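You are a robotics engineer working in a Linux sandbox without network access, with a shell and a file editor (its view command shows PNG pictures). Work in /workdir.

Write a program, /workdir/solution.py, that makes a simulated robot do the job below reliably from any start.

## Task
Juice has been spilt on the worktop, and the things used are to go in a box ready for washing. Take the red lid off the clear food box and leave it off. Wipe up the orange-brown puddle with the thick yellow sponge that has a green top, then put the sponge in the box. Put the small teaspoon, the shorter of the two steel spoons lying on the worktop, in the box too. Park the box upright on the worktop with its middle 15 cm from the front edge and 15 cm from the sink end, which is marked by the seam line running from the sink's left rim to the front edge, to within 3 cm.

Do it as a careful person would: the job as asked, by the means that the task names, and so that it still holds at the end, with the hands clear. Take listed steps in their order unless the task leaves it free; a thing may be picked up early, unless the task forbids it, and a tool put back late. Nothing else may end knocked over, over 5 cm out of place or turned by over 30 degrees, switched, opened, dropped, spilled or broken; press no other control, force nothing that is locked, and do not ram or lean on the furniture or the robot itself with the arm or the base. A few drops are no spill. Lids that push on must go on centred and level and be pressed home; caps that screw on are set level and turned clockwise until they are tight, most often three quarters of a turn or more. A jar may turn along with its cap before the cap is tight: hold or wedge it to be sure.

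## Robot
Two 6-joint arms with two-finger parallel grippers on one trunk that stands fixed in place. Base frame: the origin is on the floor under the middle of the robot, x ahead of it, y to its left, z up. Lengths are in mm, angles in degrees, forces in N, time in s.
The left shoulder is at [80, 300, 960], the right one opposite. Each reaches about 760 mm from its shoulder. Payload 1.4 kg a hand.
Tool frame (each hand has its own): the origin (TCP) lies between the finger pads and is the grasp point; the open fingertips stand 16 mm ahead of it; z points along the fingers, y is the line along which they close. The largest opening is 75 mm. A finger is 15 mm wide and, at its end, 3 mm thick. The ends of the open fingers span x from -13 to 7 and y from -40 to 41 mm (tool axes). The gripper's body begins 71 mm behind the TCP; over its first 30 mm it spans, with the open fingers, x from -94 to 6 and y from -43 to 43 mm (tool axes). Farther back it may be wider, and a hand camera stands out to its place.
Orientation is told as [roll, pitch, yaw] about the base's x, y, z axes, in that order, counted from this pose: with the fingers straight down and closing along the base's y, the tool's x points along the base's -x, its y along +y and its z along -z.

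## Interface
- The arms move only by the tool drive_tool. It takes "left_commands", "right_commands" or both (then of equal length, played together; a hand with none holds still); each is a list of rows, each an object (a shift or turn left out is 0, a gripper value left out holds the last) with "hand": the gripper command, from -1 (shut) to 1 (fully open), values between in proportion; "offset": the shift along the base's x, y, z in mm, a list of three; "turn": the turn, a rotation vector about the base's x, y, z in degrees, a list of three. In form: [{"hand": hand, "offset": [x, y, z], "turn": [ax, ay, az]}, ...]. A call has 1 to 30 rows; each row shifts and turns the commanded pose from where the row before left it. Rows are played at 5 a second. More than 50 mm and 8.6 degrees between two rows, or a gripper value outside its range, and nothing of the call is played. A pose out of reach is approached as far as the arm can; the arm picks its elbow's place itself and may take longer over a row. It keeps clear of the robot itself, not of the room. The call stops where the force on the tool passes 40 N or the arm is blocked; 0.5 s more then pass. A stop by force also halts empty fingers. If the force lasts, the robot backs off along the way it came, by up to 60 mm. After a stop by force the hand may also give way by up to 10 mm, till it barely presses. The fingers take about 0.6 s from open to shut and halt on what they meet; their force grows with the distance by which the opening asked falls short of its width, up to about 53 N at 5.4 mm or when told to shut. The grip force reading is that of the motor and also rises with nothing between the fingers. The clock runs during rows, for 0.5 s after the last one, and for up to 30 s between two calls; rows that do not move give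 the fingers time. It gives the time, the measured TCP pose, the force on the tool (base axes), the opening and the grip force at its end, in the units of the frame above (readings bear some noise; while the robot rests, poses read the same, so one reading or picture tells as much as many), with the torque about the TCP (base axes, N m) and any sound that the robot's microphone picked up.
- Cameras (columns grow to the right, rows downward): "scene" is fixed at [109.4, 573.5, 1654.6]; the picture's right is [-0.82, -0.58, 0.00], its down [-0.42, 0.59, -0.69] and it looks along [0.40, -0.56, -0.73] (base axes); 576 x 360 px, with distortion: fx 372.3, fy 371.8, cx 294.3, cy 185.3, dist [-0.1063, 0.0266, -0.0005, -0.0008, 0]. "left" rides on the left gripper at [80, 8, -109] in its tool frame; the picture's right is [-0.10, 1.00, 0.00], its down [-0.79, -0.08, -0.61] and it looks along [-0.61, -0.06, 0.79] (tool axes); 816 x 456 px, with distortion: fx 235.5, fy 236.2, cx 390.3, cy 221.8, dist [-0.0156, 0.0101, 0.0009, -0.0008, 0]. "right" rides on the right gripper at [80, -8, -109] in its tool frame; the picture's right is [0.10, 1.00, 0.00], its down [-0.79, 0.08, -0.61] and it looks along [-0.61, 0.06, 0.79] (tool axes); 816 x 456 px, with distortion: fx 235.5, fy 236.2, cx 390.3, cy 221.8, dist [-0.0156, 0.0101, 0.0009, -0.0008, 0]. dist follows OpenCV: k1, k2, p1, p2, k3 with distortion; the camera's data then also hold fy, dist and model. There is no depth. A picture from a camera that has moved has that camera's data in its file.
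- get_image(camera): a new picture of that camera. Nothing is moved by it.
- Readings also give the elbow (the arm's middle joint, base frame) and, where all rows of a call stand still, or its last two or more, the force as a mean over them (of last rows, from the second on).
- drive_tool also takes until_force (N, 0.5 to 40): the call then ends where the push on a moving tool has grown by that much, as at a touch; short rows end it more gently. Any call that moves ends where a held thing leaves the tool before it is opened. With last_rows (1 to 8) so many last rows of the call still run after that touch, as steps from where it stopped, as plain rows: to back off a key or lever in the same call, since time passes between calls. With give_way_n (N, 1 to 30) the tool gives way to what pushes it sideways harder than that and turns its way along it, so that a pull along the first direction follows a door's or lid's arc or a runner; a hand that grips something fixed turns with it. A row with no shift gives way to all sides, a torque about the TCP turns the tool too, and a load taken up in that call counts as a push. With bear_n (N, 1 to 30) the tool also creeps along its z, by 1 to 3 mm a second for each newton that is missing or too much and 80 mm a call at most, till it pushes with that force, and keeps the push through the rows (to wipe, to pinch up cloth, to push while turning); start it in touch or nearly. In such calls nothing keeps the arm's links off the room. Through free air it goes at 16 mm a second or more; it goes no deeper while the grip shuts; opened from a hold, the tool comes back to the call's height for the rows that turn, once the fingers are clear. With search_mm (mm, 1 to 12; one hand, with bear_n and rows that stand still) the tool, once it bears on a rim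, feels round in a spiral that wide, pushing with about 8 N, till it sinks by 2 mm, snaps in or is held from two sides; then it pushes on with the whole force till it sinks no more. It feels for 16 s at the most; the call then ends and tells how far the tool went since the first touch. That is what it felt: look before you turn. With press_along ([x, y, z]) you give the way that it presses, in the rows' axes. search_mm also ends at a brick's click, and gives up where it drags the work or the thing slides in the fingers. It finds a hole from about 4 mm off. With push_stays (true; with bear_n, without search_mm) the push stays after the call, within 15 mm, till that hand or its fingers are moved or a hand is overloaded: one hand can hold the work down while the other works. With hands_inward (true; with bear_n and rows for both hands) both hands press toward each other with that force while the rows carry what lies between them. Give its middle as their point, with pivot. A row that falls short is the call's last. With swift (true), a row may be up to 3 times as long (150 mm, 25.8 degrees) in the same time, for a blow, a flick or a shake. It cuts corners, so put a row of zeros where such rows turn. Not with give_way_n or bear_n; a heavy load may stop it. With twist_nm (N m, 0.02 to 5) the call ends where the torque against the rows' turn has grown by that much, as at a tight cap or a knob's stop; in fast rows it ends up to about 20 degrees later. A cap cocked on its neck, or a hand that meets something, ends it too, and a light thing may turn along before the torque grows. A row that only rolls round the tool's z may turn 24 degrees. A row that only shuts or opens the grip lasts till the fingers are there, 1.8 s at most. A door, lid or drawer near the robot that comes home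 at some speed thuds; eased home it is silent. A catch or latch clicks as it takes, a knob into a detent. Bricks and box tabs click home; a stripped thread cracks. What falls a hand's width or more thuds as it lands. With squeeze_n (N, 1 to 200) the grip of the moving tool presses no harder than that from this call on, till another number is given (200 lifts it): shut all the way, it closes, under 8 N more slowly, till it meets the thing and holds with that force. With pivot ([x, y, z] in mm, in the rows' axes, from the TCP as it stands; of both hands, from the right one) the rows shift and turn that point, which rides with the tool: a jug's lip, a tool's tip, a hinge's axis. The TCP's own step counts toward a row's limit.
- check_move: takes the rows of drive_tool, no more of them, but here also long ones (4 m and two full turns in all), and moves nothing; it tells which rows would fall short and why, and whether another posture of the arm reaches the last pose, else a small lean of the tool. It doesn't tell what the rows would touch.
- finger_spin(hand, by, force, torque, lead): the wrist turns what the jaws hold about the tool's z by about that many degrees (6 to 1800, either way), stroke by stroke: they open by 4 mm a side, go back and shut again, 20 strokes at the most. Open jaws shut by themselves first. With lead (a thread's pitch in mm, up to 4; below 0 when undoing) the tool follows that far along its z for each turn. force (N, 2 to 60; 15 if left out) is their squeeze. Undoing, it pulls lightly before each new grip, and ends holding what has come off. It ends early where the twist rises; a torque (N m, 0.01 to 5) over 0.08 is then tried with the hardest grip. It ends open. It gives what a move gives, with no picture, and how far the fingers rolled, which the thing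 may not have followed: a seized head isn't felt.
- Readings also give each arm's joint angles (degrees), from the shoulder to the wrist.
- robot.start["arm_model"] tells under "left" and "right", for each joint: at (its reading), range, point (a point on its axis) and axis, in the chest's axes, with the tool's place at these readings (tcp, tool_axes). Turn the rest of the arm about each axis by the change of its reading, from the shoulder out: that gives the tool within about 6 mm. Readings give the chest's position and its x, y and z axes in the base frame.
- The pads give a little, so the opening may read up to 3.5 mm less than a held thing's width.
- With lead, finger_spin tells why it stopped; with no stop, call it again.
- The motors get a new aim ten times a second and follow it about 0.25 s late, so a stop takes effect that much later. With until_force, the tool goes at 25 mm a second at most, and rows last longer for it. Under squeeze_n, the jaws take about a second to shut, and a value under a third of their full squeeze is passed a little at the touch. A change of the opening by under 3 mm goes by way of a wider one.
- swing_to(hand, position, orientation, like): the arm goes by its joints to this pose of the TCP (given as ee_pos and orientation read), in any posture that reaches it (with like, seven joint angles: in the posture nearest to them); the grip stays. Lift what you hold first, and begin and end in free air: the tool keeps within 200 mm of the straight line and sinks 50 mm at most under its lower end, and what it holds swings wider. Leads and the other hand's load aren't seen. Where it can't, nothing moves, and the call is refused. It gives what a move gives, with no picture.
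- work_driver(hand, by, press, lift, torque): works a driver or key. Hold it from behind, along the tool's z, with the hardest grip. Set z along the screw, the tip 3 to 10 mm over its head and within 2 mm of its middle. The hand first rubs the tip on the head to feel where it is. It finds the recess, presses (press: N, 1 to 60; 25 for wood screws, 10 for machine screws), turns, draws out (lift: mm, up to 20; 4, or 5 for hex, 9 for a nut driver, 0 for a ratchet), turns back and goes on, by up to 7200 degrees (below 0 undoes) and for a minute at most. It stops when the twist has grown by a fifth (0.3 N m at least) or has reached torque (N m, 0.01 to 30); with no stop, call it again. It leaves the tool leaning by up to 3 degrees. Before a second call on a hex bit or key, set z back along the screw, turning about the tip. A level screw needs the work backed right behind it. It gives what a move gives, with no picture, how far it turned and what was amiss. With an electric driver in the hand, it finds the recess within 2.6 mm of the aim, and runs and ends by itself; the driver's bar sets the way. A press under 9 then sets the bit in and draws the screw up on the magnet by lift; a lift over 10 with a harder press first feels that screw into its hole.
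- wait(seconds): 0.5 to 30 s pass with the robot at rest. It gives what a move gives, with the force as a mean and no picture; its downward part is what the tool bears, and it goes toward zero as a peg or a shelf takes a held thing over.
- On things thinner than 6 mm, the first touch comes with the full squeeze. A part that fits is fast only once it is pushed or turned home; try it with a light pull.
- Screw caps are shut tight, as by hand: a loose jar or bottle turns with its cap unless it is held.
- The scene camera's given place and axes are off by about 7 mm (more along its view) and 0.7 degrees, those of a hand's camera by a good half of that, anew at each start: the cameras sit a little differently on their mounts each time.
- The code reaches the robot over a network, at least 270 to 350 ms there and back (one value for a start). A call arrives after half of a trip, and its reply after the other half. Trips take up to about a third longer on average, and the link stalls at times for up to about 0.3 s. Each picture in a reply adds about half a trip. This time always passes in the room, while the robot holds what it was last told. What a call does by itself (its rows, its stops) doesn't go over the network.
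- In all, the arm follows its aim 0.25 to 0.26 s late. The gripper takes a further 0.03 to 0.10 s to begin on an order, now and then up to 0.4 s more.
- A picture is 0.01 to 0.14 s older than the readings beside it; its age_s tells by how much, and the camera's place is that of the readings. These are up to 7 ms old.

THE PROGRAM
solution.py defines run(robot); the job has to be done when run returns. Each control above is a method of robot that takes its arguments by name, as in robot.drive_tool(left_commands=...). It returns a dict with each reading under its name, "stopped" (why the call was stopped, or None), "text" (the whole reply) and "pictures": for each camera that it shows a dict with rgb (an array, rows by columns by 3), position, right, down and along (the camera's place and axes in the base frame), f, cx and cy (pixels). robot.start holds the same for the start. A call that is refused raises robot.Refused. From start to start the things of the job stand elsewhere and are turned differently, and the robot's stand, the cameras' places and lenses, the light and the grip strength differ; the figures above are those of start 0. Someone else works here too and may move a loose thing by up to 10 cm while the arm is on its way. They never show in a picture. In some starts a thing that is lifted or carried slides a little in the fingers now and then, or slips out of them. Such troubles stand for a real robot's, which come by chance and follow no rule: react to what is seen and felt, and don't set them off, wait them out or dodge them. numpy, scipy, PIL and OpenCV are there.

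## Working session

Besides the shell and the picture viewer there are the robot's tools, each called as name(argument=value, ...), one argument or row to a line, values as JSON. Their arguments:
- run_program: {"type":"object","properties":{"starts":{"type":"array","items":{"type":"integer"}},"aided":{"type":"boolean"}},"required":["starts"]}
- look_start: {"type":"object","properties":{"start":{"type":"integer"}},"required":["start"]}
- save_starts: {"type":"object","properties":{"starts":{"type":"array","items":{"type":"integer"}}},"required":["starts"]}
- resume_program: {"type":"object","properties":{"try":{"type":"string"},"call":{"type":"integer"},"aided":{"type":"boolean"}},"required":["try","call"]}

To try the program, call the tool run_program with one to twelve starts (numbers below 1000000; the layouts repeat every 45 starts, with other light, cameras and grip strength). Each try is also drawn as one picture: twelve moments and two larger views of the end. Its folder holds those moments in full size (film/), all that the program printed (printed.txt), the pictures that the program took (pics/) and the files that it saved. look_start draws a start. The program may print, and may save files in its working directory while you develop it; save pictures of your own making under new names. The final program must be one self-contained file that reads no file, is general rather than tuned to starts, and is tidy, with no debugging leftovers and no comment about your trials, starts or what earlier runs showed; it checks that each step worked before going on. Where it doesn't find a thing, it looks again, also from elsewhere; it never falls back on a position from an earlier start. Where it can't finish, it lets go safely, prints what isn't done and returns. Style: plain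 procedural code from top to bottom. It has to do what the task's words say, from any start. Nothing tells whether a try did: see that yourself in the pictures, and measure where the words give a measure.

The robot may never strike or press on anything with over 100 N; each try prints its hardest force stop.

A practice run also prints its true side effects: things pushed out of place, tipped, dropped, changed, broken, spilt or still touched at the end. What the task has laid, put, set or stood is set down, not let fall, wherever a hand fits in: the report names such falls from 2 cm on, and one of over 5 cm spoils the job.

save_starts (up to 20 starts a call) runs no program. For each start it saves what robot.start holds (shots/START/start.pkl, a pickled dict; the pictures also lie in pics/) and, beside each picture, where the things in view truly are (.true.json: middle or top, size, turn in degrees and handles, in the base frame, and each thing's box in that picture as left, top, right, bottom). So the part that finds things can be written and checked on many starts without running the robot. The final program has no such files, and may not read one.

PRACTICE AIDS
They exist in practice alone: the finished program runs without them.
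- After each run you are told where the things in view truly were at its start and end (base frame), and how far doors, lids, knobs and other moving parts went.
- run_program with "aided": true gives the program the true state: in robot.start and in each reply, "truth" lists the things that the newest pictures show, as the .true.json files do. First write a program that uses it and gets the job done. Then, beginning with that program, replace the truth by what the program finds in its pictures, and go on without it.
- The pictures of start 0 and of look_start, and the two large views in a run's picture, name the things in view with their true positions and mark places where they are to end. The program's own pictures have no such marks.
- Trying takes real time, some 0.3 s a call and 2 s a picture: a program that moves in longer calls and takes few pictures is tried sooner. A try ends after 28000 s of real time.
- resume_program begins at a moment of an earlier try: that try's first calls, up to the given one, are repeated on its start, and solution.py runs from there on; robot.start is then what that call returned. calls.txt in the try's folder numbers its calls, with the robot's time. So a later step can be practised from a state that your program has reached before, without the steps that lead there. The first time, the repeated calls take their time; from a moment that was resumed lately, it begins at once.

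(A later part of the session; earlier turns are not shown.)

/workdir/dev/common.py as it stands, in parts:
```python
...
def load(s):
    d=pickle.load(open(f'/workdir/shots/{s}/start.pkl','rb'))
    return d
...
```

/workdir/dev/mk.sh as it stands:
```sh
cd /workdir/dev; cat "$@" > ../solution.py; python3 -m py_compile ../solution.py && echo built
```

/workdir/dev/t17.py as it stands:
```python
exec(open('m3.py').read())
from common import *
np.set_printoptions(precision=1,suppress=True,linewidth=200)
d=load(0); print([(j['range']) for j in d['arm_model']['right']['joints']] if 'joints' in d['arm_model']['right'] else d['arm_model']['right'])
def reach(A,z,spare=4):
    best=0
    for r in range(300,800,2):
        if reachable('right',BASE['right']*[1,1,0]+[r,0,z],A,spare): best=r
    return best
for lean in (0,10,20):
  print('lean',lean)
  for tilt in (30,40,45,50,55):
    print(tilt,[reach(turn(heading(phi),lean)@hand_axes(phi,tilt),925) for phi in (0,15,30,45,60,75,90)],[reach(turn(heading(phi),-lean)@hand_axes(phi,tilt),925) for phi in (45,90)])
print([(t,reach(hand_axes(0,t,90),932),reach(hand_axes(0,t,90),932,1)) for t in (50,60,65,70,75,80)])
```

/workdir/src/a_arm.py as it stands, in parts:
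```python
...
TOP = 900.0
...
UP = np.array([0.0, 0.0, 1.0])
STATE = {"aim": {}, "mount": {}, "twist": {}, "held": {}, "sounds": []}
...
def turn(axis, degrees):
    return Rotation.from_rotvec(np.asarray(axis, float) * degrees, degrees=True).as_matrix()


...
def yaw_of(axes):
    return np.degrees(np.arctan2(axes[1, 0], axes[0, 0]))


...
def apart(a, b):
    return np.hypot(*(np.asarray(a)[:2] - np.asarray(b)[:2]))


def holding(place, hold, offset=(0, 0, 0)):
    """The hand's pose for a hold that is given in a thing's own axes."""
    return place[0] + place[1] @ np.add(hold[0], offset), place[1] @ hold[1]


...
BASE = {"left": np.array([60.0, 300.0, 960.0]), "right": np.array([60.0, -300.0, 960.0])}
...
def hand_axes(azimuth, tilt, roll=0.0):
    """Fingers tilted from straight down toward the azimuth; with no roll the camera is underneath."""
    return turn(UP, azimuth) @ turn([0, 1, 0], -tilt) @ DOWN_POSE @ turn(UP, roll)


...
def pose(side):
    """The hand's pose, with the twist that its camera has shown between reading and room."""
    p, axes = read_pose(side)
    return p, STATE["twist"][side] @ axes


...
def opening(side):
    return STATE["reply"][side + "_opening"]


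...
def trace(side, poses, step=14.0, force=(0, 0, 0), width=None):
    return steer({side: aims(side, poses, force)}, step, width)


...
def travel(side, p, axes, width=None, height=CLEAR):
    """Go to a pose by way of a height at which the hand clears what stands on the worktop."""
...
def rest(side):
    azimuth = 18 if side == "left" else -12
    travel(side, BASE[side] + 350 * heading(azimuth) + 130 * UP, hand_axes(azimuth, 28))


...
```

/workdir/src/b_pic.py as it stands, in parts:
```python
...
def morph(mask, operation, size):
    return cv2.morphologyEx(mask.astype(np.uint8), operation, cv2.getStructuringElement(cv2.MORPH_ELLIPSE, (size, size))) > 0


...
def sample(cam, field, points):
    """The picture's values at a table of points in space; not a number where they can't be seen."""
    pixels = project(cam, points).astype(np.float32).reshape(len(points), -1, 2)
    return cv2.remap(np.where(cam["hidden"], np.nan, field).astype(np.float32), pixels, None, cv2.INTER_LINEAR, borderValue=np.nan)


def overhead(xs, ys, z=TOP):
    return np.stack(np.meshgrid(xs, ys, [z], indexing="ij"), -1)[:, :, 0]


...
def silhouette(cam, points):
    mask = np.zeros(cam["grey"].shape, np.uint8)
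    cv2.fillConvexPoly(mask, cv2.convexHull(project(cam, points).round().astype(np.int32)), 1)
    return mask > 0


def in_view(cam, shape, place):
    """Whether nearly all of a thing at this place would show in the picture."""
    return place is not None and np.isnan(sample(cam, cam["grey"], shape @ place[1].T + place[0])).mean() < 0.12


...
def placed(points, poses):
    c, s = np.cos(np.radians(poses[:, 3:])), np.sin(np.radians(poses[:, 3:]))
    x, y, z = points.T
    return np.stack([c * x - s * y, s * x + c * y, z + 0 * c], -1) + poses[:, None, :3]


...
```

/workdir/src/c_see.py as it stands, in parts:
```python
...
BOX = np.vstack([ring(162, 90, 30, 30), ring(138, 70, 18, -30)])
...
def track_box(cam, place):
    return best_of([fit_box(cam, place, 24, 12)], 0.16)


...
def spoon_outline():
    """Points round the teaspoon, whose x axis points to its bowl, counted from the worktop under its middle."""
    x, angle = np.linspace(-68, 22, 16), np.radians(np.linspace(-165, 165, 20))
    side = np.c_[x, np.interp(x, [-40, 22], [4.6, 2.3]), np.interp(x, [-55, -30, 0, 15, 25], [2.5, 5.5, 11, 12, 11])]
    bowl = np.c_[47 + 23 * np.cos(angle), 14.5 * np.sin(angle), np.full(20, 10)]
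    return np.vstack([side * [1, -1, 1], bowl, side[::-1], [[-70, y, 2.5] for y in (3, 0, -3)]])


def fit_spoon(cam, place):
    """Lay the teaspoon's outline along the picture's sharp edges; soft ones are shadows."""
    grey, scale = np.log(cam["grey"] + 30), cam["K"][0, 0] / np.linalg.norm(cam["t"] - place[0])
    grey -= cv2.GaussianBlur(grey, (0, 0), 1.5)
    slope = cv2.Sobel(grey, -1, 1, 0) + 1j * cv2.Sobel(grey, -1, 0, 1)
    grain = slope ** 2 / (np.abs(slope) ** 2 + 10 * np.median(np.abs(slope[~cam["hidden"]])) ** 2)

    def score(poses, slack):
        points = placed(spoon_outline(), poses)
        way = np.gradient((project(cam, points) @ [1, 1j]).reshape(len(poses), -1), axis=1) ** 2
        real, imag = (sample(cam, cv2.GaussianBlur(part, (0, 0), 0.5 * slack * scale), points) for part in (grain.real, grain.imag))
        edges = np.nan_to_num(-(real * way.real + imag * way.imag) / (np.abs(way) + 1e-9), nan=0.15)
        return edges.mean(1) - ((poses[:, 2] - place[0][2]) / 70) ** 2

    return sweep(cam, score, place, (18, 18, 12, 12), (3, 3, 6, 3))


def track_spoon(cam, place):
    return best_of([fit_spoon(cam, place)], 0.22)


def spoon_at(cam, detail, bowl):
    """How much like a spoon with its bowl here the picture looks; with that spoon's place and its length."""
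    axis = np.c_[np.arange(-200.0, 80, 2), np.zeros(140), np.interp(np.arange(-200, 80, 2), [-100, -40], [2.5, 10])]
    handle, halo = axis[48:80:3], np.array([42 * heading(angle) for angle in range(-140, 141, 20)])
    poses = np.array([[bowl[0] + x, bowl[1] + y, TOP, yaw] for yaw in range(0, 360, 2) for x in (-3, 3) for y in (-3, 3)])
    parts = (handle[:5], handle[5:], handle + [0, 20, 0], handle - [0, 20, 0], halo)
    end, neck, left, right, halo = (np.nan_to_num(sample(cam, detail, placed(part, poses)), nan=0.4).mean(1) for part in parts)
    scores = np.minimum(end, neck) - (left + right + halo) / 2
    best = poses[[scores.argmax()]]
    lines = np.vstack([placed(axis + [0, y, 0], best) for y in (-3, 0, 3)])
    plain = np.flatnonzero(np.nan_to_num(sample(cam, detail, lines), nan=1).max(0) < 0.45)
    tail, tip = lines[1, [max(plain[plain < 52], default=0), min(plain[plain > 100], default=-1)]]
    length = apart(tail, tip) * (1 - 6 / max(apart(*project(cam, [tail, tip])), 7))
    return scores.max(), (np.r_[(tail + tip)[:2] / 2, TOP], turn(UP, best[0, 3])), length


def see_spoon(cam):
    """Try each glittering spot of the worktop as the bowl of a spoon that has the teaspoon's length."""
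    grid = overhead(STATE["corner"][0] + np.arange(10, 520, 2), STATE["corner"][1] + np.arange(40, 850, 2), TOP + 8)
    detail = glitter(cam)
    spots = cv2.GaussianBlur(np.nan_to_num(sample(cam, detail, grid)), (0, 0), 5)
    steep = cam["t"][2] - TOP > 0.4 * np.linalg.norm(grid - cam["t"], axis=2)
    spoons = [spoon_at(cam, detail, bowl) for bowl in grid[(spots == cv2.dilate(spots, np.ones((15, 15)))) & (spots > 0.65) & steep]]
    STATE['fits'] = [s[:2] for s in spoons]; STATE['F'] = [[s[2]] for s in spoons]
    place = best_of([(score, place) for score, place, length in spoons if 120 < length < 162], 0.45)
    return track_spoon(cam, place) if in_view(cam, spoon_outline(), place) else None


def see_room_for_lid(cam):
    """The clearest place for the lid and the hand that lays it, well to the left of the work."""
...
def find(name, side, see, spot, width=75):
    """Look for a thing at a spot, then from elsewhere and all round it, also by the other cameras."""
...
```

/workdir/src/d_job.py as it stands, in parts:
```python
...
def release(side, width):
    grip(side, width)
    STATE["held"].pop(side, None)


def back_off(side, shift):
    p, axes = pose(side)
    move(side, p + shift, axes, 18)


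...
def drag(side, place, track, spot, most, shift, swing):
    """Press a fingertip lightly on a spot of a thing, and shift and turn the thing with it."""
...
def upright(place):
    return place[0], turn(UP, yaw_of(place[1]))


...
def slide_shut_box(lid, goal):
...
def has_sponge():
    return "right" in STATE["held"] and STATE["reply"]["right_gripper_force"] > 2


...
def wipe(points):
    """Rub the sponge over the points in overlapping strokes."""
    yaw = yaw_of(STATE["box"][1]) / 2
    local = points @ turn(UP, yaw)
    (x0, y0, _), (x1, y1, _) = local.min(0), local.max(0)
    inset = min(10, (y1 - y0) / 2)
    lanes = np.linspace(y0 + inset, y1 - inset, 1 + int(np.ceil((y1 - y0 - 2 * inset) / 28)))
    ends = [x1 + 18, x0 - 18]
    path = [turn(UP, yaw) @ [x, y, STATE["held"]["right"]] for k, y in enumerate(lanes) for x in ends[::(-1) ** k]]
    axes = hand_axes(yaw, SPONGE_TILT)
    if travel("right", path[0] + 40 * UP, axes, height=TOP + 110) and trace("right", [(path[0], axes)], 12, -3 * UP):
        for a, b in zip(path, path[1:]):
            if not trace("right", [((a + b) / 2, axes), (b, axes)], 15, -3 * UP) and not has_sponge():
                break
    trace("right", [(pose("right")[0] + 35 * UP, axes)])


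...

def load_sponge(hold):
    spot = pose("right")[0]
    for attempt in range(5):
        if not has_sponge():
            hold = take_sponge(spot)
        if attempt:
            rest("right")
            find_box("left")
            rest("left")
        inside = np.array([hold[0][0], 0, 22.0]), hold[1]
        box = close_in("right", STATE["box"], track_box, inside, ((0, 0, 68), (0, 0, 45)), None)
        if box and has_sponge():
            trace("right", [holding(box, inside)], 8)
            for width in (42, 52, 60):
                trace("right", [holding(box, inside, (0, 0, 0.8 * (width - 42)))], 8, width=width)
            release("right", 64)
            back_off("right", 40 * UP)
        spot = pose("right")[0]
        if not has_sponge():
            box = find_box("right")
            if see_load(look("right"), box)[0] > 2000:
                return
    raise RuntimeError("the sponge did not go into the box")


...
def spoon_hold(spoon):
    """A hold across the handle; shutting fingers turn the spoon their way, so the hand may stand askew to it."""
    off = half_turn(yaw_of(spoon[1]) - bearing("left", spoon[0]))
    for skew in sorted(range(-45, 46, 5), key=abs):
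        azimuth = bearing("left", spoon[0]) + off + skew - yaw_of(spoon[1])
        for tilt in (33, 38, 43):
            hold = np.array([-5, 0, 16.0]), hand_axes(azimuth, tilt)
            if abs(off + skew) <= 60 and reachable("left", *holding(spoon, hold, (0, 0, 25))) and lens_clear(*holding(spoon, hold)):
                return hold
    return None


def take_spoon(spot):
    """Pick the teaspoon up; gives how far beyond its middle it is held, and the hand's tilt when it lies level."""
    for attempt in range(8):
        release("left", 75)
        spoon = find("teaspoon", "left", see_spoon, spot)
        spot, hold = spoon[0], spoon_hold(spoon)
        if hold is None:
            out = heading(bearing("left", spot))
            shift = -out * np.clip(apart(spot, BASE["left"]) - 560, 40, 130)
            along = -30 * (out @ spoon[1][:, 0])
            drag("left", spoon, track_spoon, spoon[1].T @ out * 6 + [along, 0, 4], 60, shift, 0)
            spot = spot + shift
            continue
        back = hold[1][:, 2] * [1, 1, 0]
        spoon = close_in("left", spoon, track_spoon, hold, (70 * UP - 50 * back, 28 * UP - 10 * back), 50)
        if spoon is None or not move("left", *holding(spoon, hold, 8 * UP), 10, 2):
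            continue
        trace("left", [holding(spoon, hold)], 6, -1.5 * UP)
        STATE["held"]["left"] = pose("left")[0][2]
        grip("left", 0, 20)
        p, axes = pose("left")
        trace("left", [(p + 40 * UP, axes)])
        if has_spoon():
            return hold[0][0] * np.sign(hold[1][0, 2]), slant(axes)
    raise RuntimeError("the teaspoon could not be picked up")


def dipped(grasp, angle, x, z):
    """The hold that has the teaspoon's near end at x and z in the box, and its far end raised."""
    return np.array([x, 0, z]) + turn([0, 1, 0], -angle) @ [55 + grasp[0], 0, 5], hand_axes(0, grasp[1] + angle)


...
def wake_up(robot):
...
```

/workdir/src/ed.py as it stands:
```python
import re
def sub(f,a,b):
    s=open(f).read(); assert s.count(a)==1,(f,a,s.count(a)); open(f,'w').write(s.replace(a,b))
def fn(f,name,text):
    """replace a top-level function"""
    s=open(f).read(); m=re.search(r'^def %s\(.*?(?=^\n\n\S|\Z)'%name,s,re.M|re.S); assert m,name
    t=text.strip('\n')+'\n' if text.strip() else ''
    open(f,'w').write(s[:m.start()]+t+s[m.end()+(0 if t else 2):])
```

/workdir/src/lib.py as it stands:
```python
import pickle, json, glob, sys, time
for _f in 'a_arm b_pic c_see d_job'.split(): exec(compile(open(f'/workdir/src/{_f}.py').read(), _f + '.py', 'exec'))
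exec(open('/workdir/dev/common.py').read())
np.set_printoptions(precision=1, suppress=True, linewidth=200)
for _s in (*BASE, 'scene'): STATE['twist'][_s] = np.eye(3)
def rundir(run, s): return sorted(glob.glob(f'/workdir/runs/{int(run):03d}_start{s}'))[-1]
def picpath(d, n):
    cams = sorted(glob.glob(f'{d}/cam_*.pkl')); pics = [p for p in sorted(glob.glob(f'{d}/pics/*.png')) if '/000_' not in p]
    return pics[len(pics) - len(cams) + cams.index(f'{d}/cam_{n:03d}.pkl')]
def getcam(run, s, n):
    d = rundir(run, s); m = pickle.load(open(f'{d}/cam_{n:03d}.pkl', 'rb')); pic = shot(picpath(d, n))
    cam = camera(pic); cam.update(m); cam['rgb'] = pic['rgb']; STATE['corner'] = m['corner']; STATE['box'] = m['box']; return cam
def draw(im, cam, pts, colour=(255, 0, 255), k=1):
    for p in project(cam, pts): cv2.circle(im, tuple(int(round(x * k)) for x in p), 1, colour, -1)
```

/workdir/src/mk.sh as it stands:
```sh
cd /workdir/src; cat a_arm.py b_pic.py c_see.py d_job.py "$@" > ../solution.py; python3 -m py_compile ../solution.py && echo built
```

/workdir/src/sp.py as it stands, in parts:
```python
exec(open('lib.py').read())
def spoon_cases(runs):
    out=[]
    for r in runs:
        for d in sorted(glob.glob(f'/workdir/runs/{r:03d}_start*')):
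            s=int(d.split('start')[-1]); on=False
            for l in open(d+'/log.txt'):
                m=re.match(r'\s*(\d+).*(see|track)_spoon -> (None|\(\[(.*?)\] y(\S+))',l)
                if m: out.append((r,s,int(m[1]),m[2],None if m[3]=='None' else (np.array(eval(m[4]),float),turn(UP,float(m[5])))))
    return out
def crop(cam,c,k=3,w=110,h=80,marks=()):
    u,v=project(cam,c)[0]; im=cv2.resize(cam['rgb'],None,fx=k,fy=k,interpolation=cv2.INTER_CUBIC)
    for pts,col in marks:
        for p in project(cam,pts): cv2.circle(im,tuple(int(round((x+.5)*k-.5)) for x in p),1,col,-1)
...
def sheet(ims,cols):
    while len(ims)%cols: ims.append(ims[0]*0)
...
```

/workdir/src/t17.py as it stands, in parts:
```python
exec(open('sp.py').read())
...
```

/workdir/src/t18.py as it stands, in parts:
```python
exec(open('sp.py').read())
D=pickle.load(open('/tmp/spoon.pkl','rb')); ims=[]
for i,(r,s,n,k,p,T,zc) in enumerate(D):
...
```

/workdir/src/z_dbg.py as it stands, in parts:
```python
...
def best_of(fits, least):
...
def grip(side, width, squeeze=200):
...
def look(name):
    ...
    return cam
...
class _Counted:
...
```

View /workdir/v/a.png

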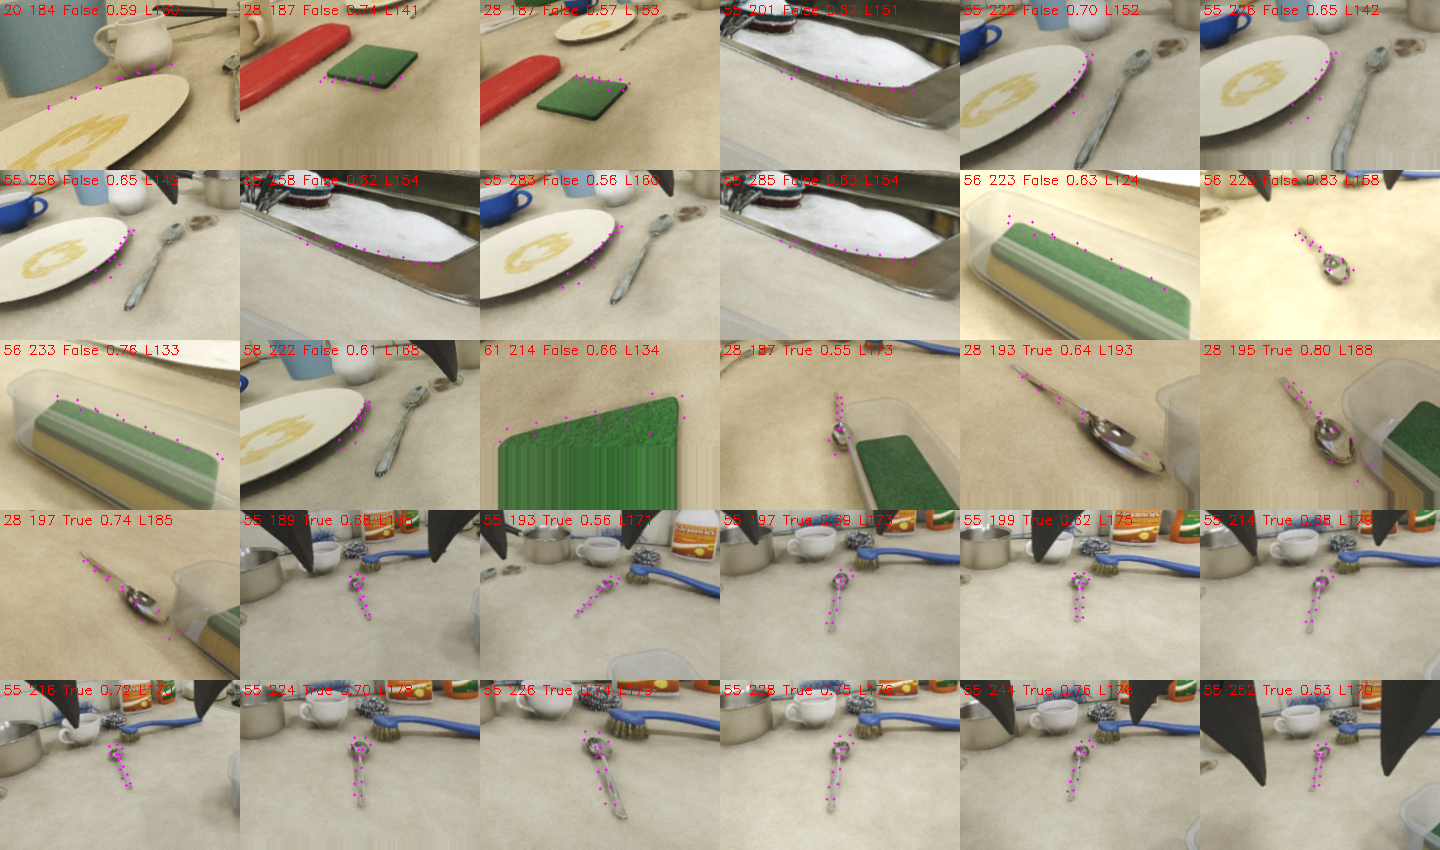

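```bash
cd /workdir/src; python3 - <<'E'
from ed import *
fn('b_pic.py','glitter','''def slopes(cam):
    """The picture's sharp edges as complex numbers, in units of its grain; soft shadows are left out."""
    grey = np.log(cam["grey"] + 30)
    grey -= cv2.GaussianBlur(grey, (0, 0), 1.5)
    slope = cv2.Sobel(grey, -1, 1, 0) + 1j * cv2.Sobel(grey, -1, 0, 1)
    return slope / np.median(np.abs(slope[~cam["hidden"]]))


def glitter(cam):
    """Near 1 where the picture has sharp detail, near 0 on the plain worktop."""
    grey = np.log(cam["grey"] + 30)
    slope = cv2.GaussianBlur(np.hypot(cv2.Sobel(grey, -1, 1, 0), cv2.Sobel(grey, -1, 0, 1)), (0, 0), 1.0)
    plain = np.percentile(slope[~cam["hidden"]], 30)
    return np.tanh(np.maximum(slope - 1.3 * plain, 0) / (2 * plain + 0.08))
''')
sub('c_see.py','''    grey, scale = np.log(cam["grey"] + 30), cam["K"][0, 0] / np.linalg.norm(cam["t"] - place[0])
    grey -= cv2.GaussianBlur(grey, (0, 0), 1.5)
    slope = cv2.Sobel(grey, -1, 1, 0) + 1j * cv2.Sobel(grey, -1, 0, 1)
    grain = slope ** 2 / (np.abs(slope) ** 2 + 10 * np.median(np.abs(slope[~cam["hidden"]])) ** 2)
''','''    slope, scale = slopes(cam), cam["K"][0, 0] / np.linalg.norm(cam["t"] - place[0])
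    grain = slope ** 2 / (np.abs(slope) ** 2 + 10)
''')
sub('c_see.py','''    detail = glitter(cam)
    spots''','''    detail = np.tanh(np.maximum(cv2.GaussianBlur(np.abs(slopes(cam)), (0, 0), 1.0) - 1.2, 0) / 1.5)
    spots''')
sub('c_see.py','''    return scores.max(), (np.r_[(tail''','''    sides = np.vstack([placed(handle + [0, y, 0], best) for y in (-20, 20)])
    step = np.ptp(np.nan_to_num(sample(cam, np.log(cam["grey"] + 30) + cam["red"], sides), nan=5.2).mean(1))
    STATE['step'].append(step)
    return scores.max() - 1.5 * step, (np.r_[(tail''')
sub('c_see.py',"    spoons = [spoon_at","    STATE['step'] = []\n    spoons = [spoon_at")
sub('c_see.py',"np.arange(40, 850, 2), TOP + 8)","np.arange(80, 770, 2), TOP + 8)")
E
python3 t16.py 1 0.2 >/dev/null; python3 t17.py | cut -c1-600
```

```text
tea 79 score [0.45, 0.62, 0.83, 0.96, 0.98] len [122. 136. 144. 146. 150. 163. 194.]
long 129 score [0.32, 0.38, 0.71, 0.86, 0.91] len [136. 180. 200. 212. 224. 247. 273.]
   pass [(0.47, 165, 50, 1, 181), (0.51, 151, 52, 55, 230), (0.5, 146, 52, 55, 256), (0.49, 136, 52, 56, 235), (0.59, 141, 52, 59, 194)]
teaoff 14 score [0.37, 0.38, 0.61, 0.94, 0.97] len [124. 126. 154. 163. 168. 195. 230.]
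   pass [(0.39, 167, 51, 2, 194), (0.64, 128, 51, 2, 208), (0.67, 163, 51, 2, 223), (0.4, 153, 52, 54, 230), (0.56, 155, 52, 55, 250), (0.58, 157, 52, 55, 277), (0.54, 124, 52, 56, 208), (0.97, 163, 52, 56, 223), (0.4, 149, 52, 58, 232), (0.84, 166, 52, 60, 258), (0.81, 168, 52, 60, 264)]
other 15 score [0.32, 0.34, 0.5, 0.62, 0.73] len [132. 133. 145. 168. 187. 199. 202.]
   pass [(0.51, 168, 51, 28, 189), (0.56, 152, 51, 41, 212), (0.47, 137, 51, 8, 192), (0.39, 134, 52, 55, 252), (0.54, 132, 52, 56, 233), (0.73, 159, 52, 56, 233), (0.46, 161, 52, 56, 235), (0.5, 134, 52, 61, 214)]
brush 5 score [0.32, 0.32, 0.45, 0.64, 0.68] len [167. 174. 201. 204. 206. 230. 236.]
   pass [(0.45, 167, 52, 55, 189)]
```

```bash
cd /workdir/src; python3 - <<'E'
from ed import *
sub('c_see.py',"    STATE['step'].append(step)\n","")
sub('c_see.py',"    STATE['step'] = []\n","")
sub('c_see.py',"    STATE['fits'] = [s[:2] for s in spoons]; STATE['F'] = [[s[2]] for s in spoons]\n","")
sub('c_see.py',"if 120 < length < 162], 0.45)","if 125 < length < 170], 0.55)")
E
cat > t16.py <<'E'
exec(open('sp.py').read())
D=pickle.load(open('/tmp/spoon.pkl','rb')); R=[]; ims=[]; res={'ok':0,'none':0,'bad':0}; E=[]
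for i,(r,s,n,k,p,T,zc) in enumerate(D):
    if k!='see' or (s==76 and n>215): continue
    cam=getcam(r,s,n); q=see_spoon(cam); c=np.array(T['centre'],float)
    v='none' if q is None else 'ok' if apart(q[0],c)<45 and abs((yaw_of(q[1])-T['yaw']+180)%360-180)<12 else 'bad'
    res[v]+=1
    if v=='ok': E.append([*(q[0]-c),fit_spoon(cam,q)[0]])
    if v!='ok' and (r,s)!=(50,2) or v=='bad':
        im=crop(cam,c if q is None else q[0],1,120,85,[(spoon_outline()[::4]@q[1].T+q[0],(255,0,255))] if q else []); cv2.putText(im,f'{r} {s} {n} {v}',(3,14),0,.45,(255,0,0),1); ims.append(im)
print(res,np.percentile(E,[2,50,98],axis=0).round(2).tolist()); sheet(ims[:24],6)
E
python3 t16.py
```

```text
{'ok': 86, 'none': 12, 'bad': 2} [[-7.03, -9.35, -18.01, 0.42], [3.03, -0.86, -8.73, 0.53], [29.76, 3.96, 7.42, 0.65]]
```

View /workdir/v/a.png

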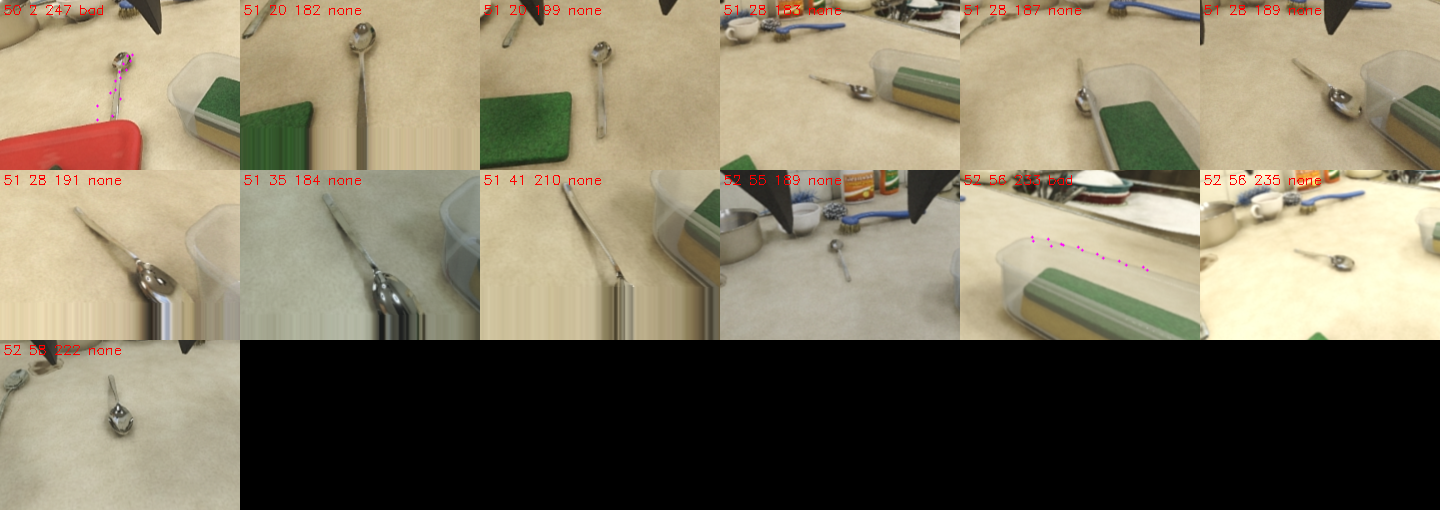

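```bash
cd /workdir/src; python3 - <<'E'
from ed import *
fn('c_see.py','see_spoon','''def see_spoon(cam):
    """Try each glittering spot of the worktop as the bowl of a spoon that has the teaspoon's length."""
    grid = overhead(STATE["corner"][0] + np.arange(10, 520, 2), STATE["corner"][1] + np.arange(80, 770, 2), TOP + 8)
    centre, axes = track_box(cam, STATE["box"]) or STATE["box"]
    detail = np.tanh(np.maximum(cv2.GaussianBlur(np.abs(slopes(cam)), (0, 0), 1.0) - 1.2, 0) / 1.5)
    detail *= ~morph(silhouette(cam, BOX @ axes.T + centre), cv2.MORPH_DILATE, 7)
    spots = cv2.GaussianBlur(np.nan_to_num(sample(cam, detail, grid)), (0, 0), 5)
    steep = cam["t"][2] - TOP > 0.4 * np.linalg.norm(grid - cam["t"], axis=2)
    bowls = grid[(spots == cv2.dilate(spots, np.ones((15, 15)))) & (spots > 0.65) & steep]
    spoons = [spoon_at(cam, detail, bowl) for bowl in bowls]
    place = best_of([(score, place) for score, place, length in spoons if 125 < length < 170], 0.55)
    return track_spoon(cam, place) if in_view(cam, spoon_outline(), place) else None
''')
sub('d_job.py','''            shift = -out * np.clip(apart(spot, BASE["left"]) - 560, 40, 130)
            along = -30 * (out @ spoon[1][:, 0])
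            drag("left", spoon, track_spoon, spoon[1].T @ out * 6 + [along, 0, 4], 60, shift, 0)
''','''            shift = -out * np.clip(apart(spot, BASE["left"]) - 545, 55, 140)
            lengthwise, crosswise, _ = out @ spoon[1]
            touch = (out * (12 + 12 * abs(crosswise)) - 5 * np.cross(UP, out)) @ spoon[1] + [5 - 35 * lengthwise, 0, 2]
            drag("left", spoon, track_spoon, touch, 60, shift, 0)
''')
sub('d_job.py','hold = np.array([-5, 0, 16.0]), hand_axes(azimuth, tilt)','hold = np.array([-5, 0, 18.0]), hand_axes(azimuth, tilt)')
sub('d_job.py','[55 + grasp[0], 0, 5]','[62 + grasp[0], 0, 5]')
sub('d_job.py','''    if travel("right", path[0] + 40 * UP, axes, height=TOP + 110) and trace("right", [(path[0], axes)], 12, -3 * UP):
        for a, b in zip(path, path[1:]):
            if not trace("right", [((a + b) / 2, axes), (b, axes)], 15, -3 * UP) and not has_sponge():
                break
''','''    if travel("right", path[0] + 40 * UP, axes, height=TOP + 110):
        for p in path:
            for attempt in range(2):
                if not has_sponge() or trace("right", [(np.r_[(pose("right")[0] + p)[:2] / 2, p[2]], axes), (p, axes)], 14, -3 * UP):
                    break
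''')
sub('d_job.py','''            trace("right", [holding(box, inside)], 8)
            for width in (42, 52, 60):
                trace("right", [holding(box, inside, (0, 0, 0.8 * (width - 42)))], 8, width=width)
            release("right", 64)
            back_off("right", 40 * UP)
''','''            open_in_box(box, inside)
''')
sub('d_job.py','def load_sponge(hold):','''def open_in_box(box, hold):
    """Lower the sponge and open the fingers by stages as the hand rises; too deep, they would wedge between the walls."""
    for rise in range(0, 43, 7):
        trace("right", [holding(box, hold, (0, 0, rise))], 8)
        width = min(43 + 1.5 * rise, 64)
        if grip("right", width) < width - 3:
            grip("right", opening("right") - 6)
        elif width == 64:
            break
    STATE["held"].pop("right")
    back_off("right", 40 * UP)


def load_sponge(hold):''')
E
python3 t16.py; cat > /tmp/exp.py <<'E'

def run(robot):
    robot = _Counted(robot)
    wake_up(robot)
    STATE["corner"] = find("seam", "right", see_marks, np.array([400.0, -230.0]))
    rest("right")
    lid = find("lid", "left", see_lid, STATE["corner"] + [220, 320, 0])
    goal = np.array([STATE["corner"][0] + 115, lid[0][1] - 70, TOP + 59]), turn(UP, -25)
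    slide_shut_box(upright(lid), goal)
    STATE["box"] = goal[0] - 29 * UP, goal[1]; STATE["lid"] = STATE["corner"] + [115, 810, 13], np.eye(3)
    rest("left")
    try: take_spoon(STATE["corner"] + [290, 490, 0])
    except RuntimeError as e: print(e)
    look("left")
E
sh mk.sh z_dbg.py /tmp/exp.py
```

```text
{'ok': 88, 'none': 10, 'bad': 2} [[-7.0, -9.32, -18.0, 0.42], [3.03, -0.86, -8.6, 0.53], [29.4, 3.96, 7.42, 0.65]]
built
```

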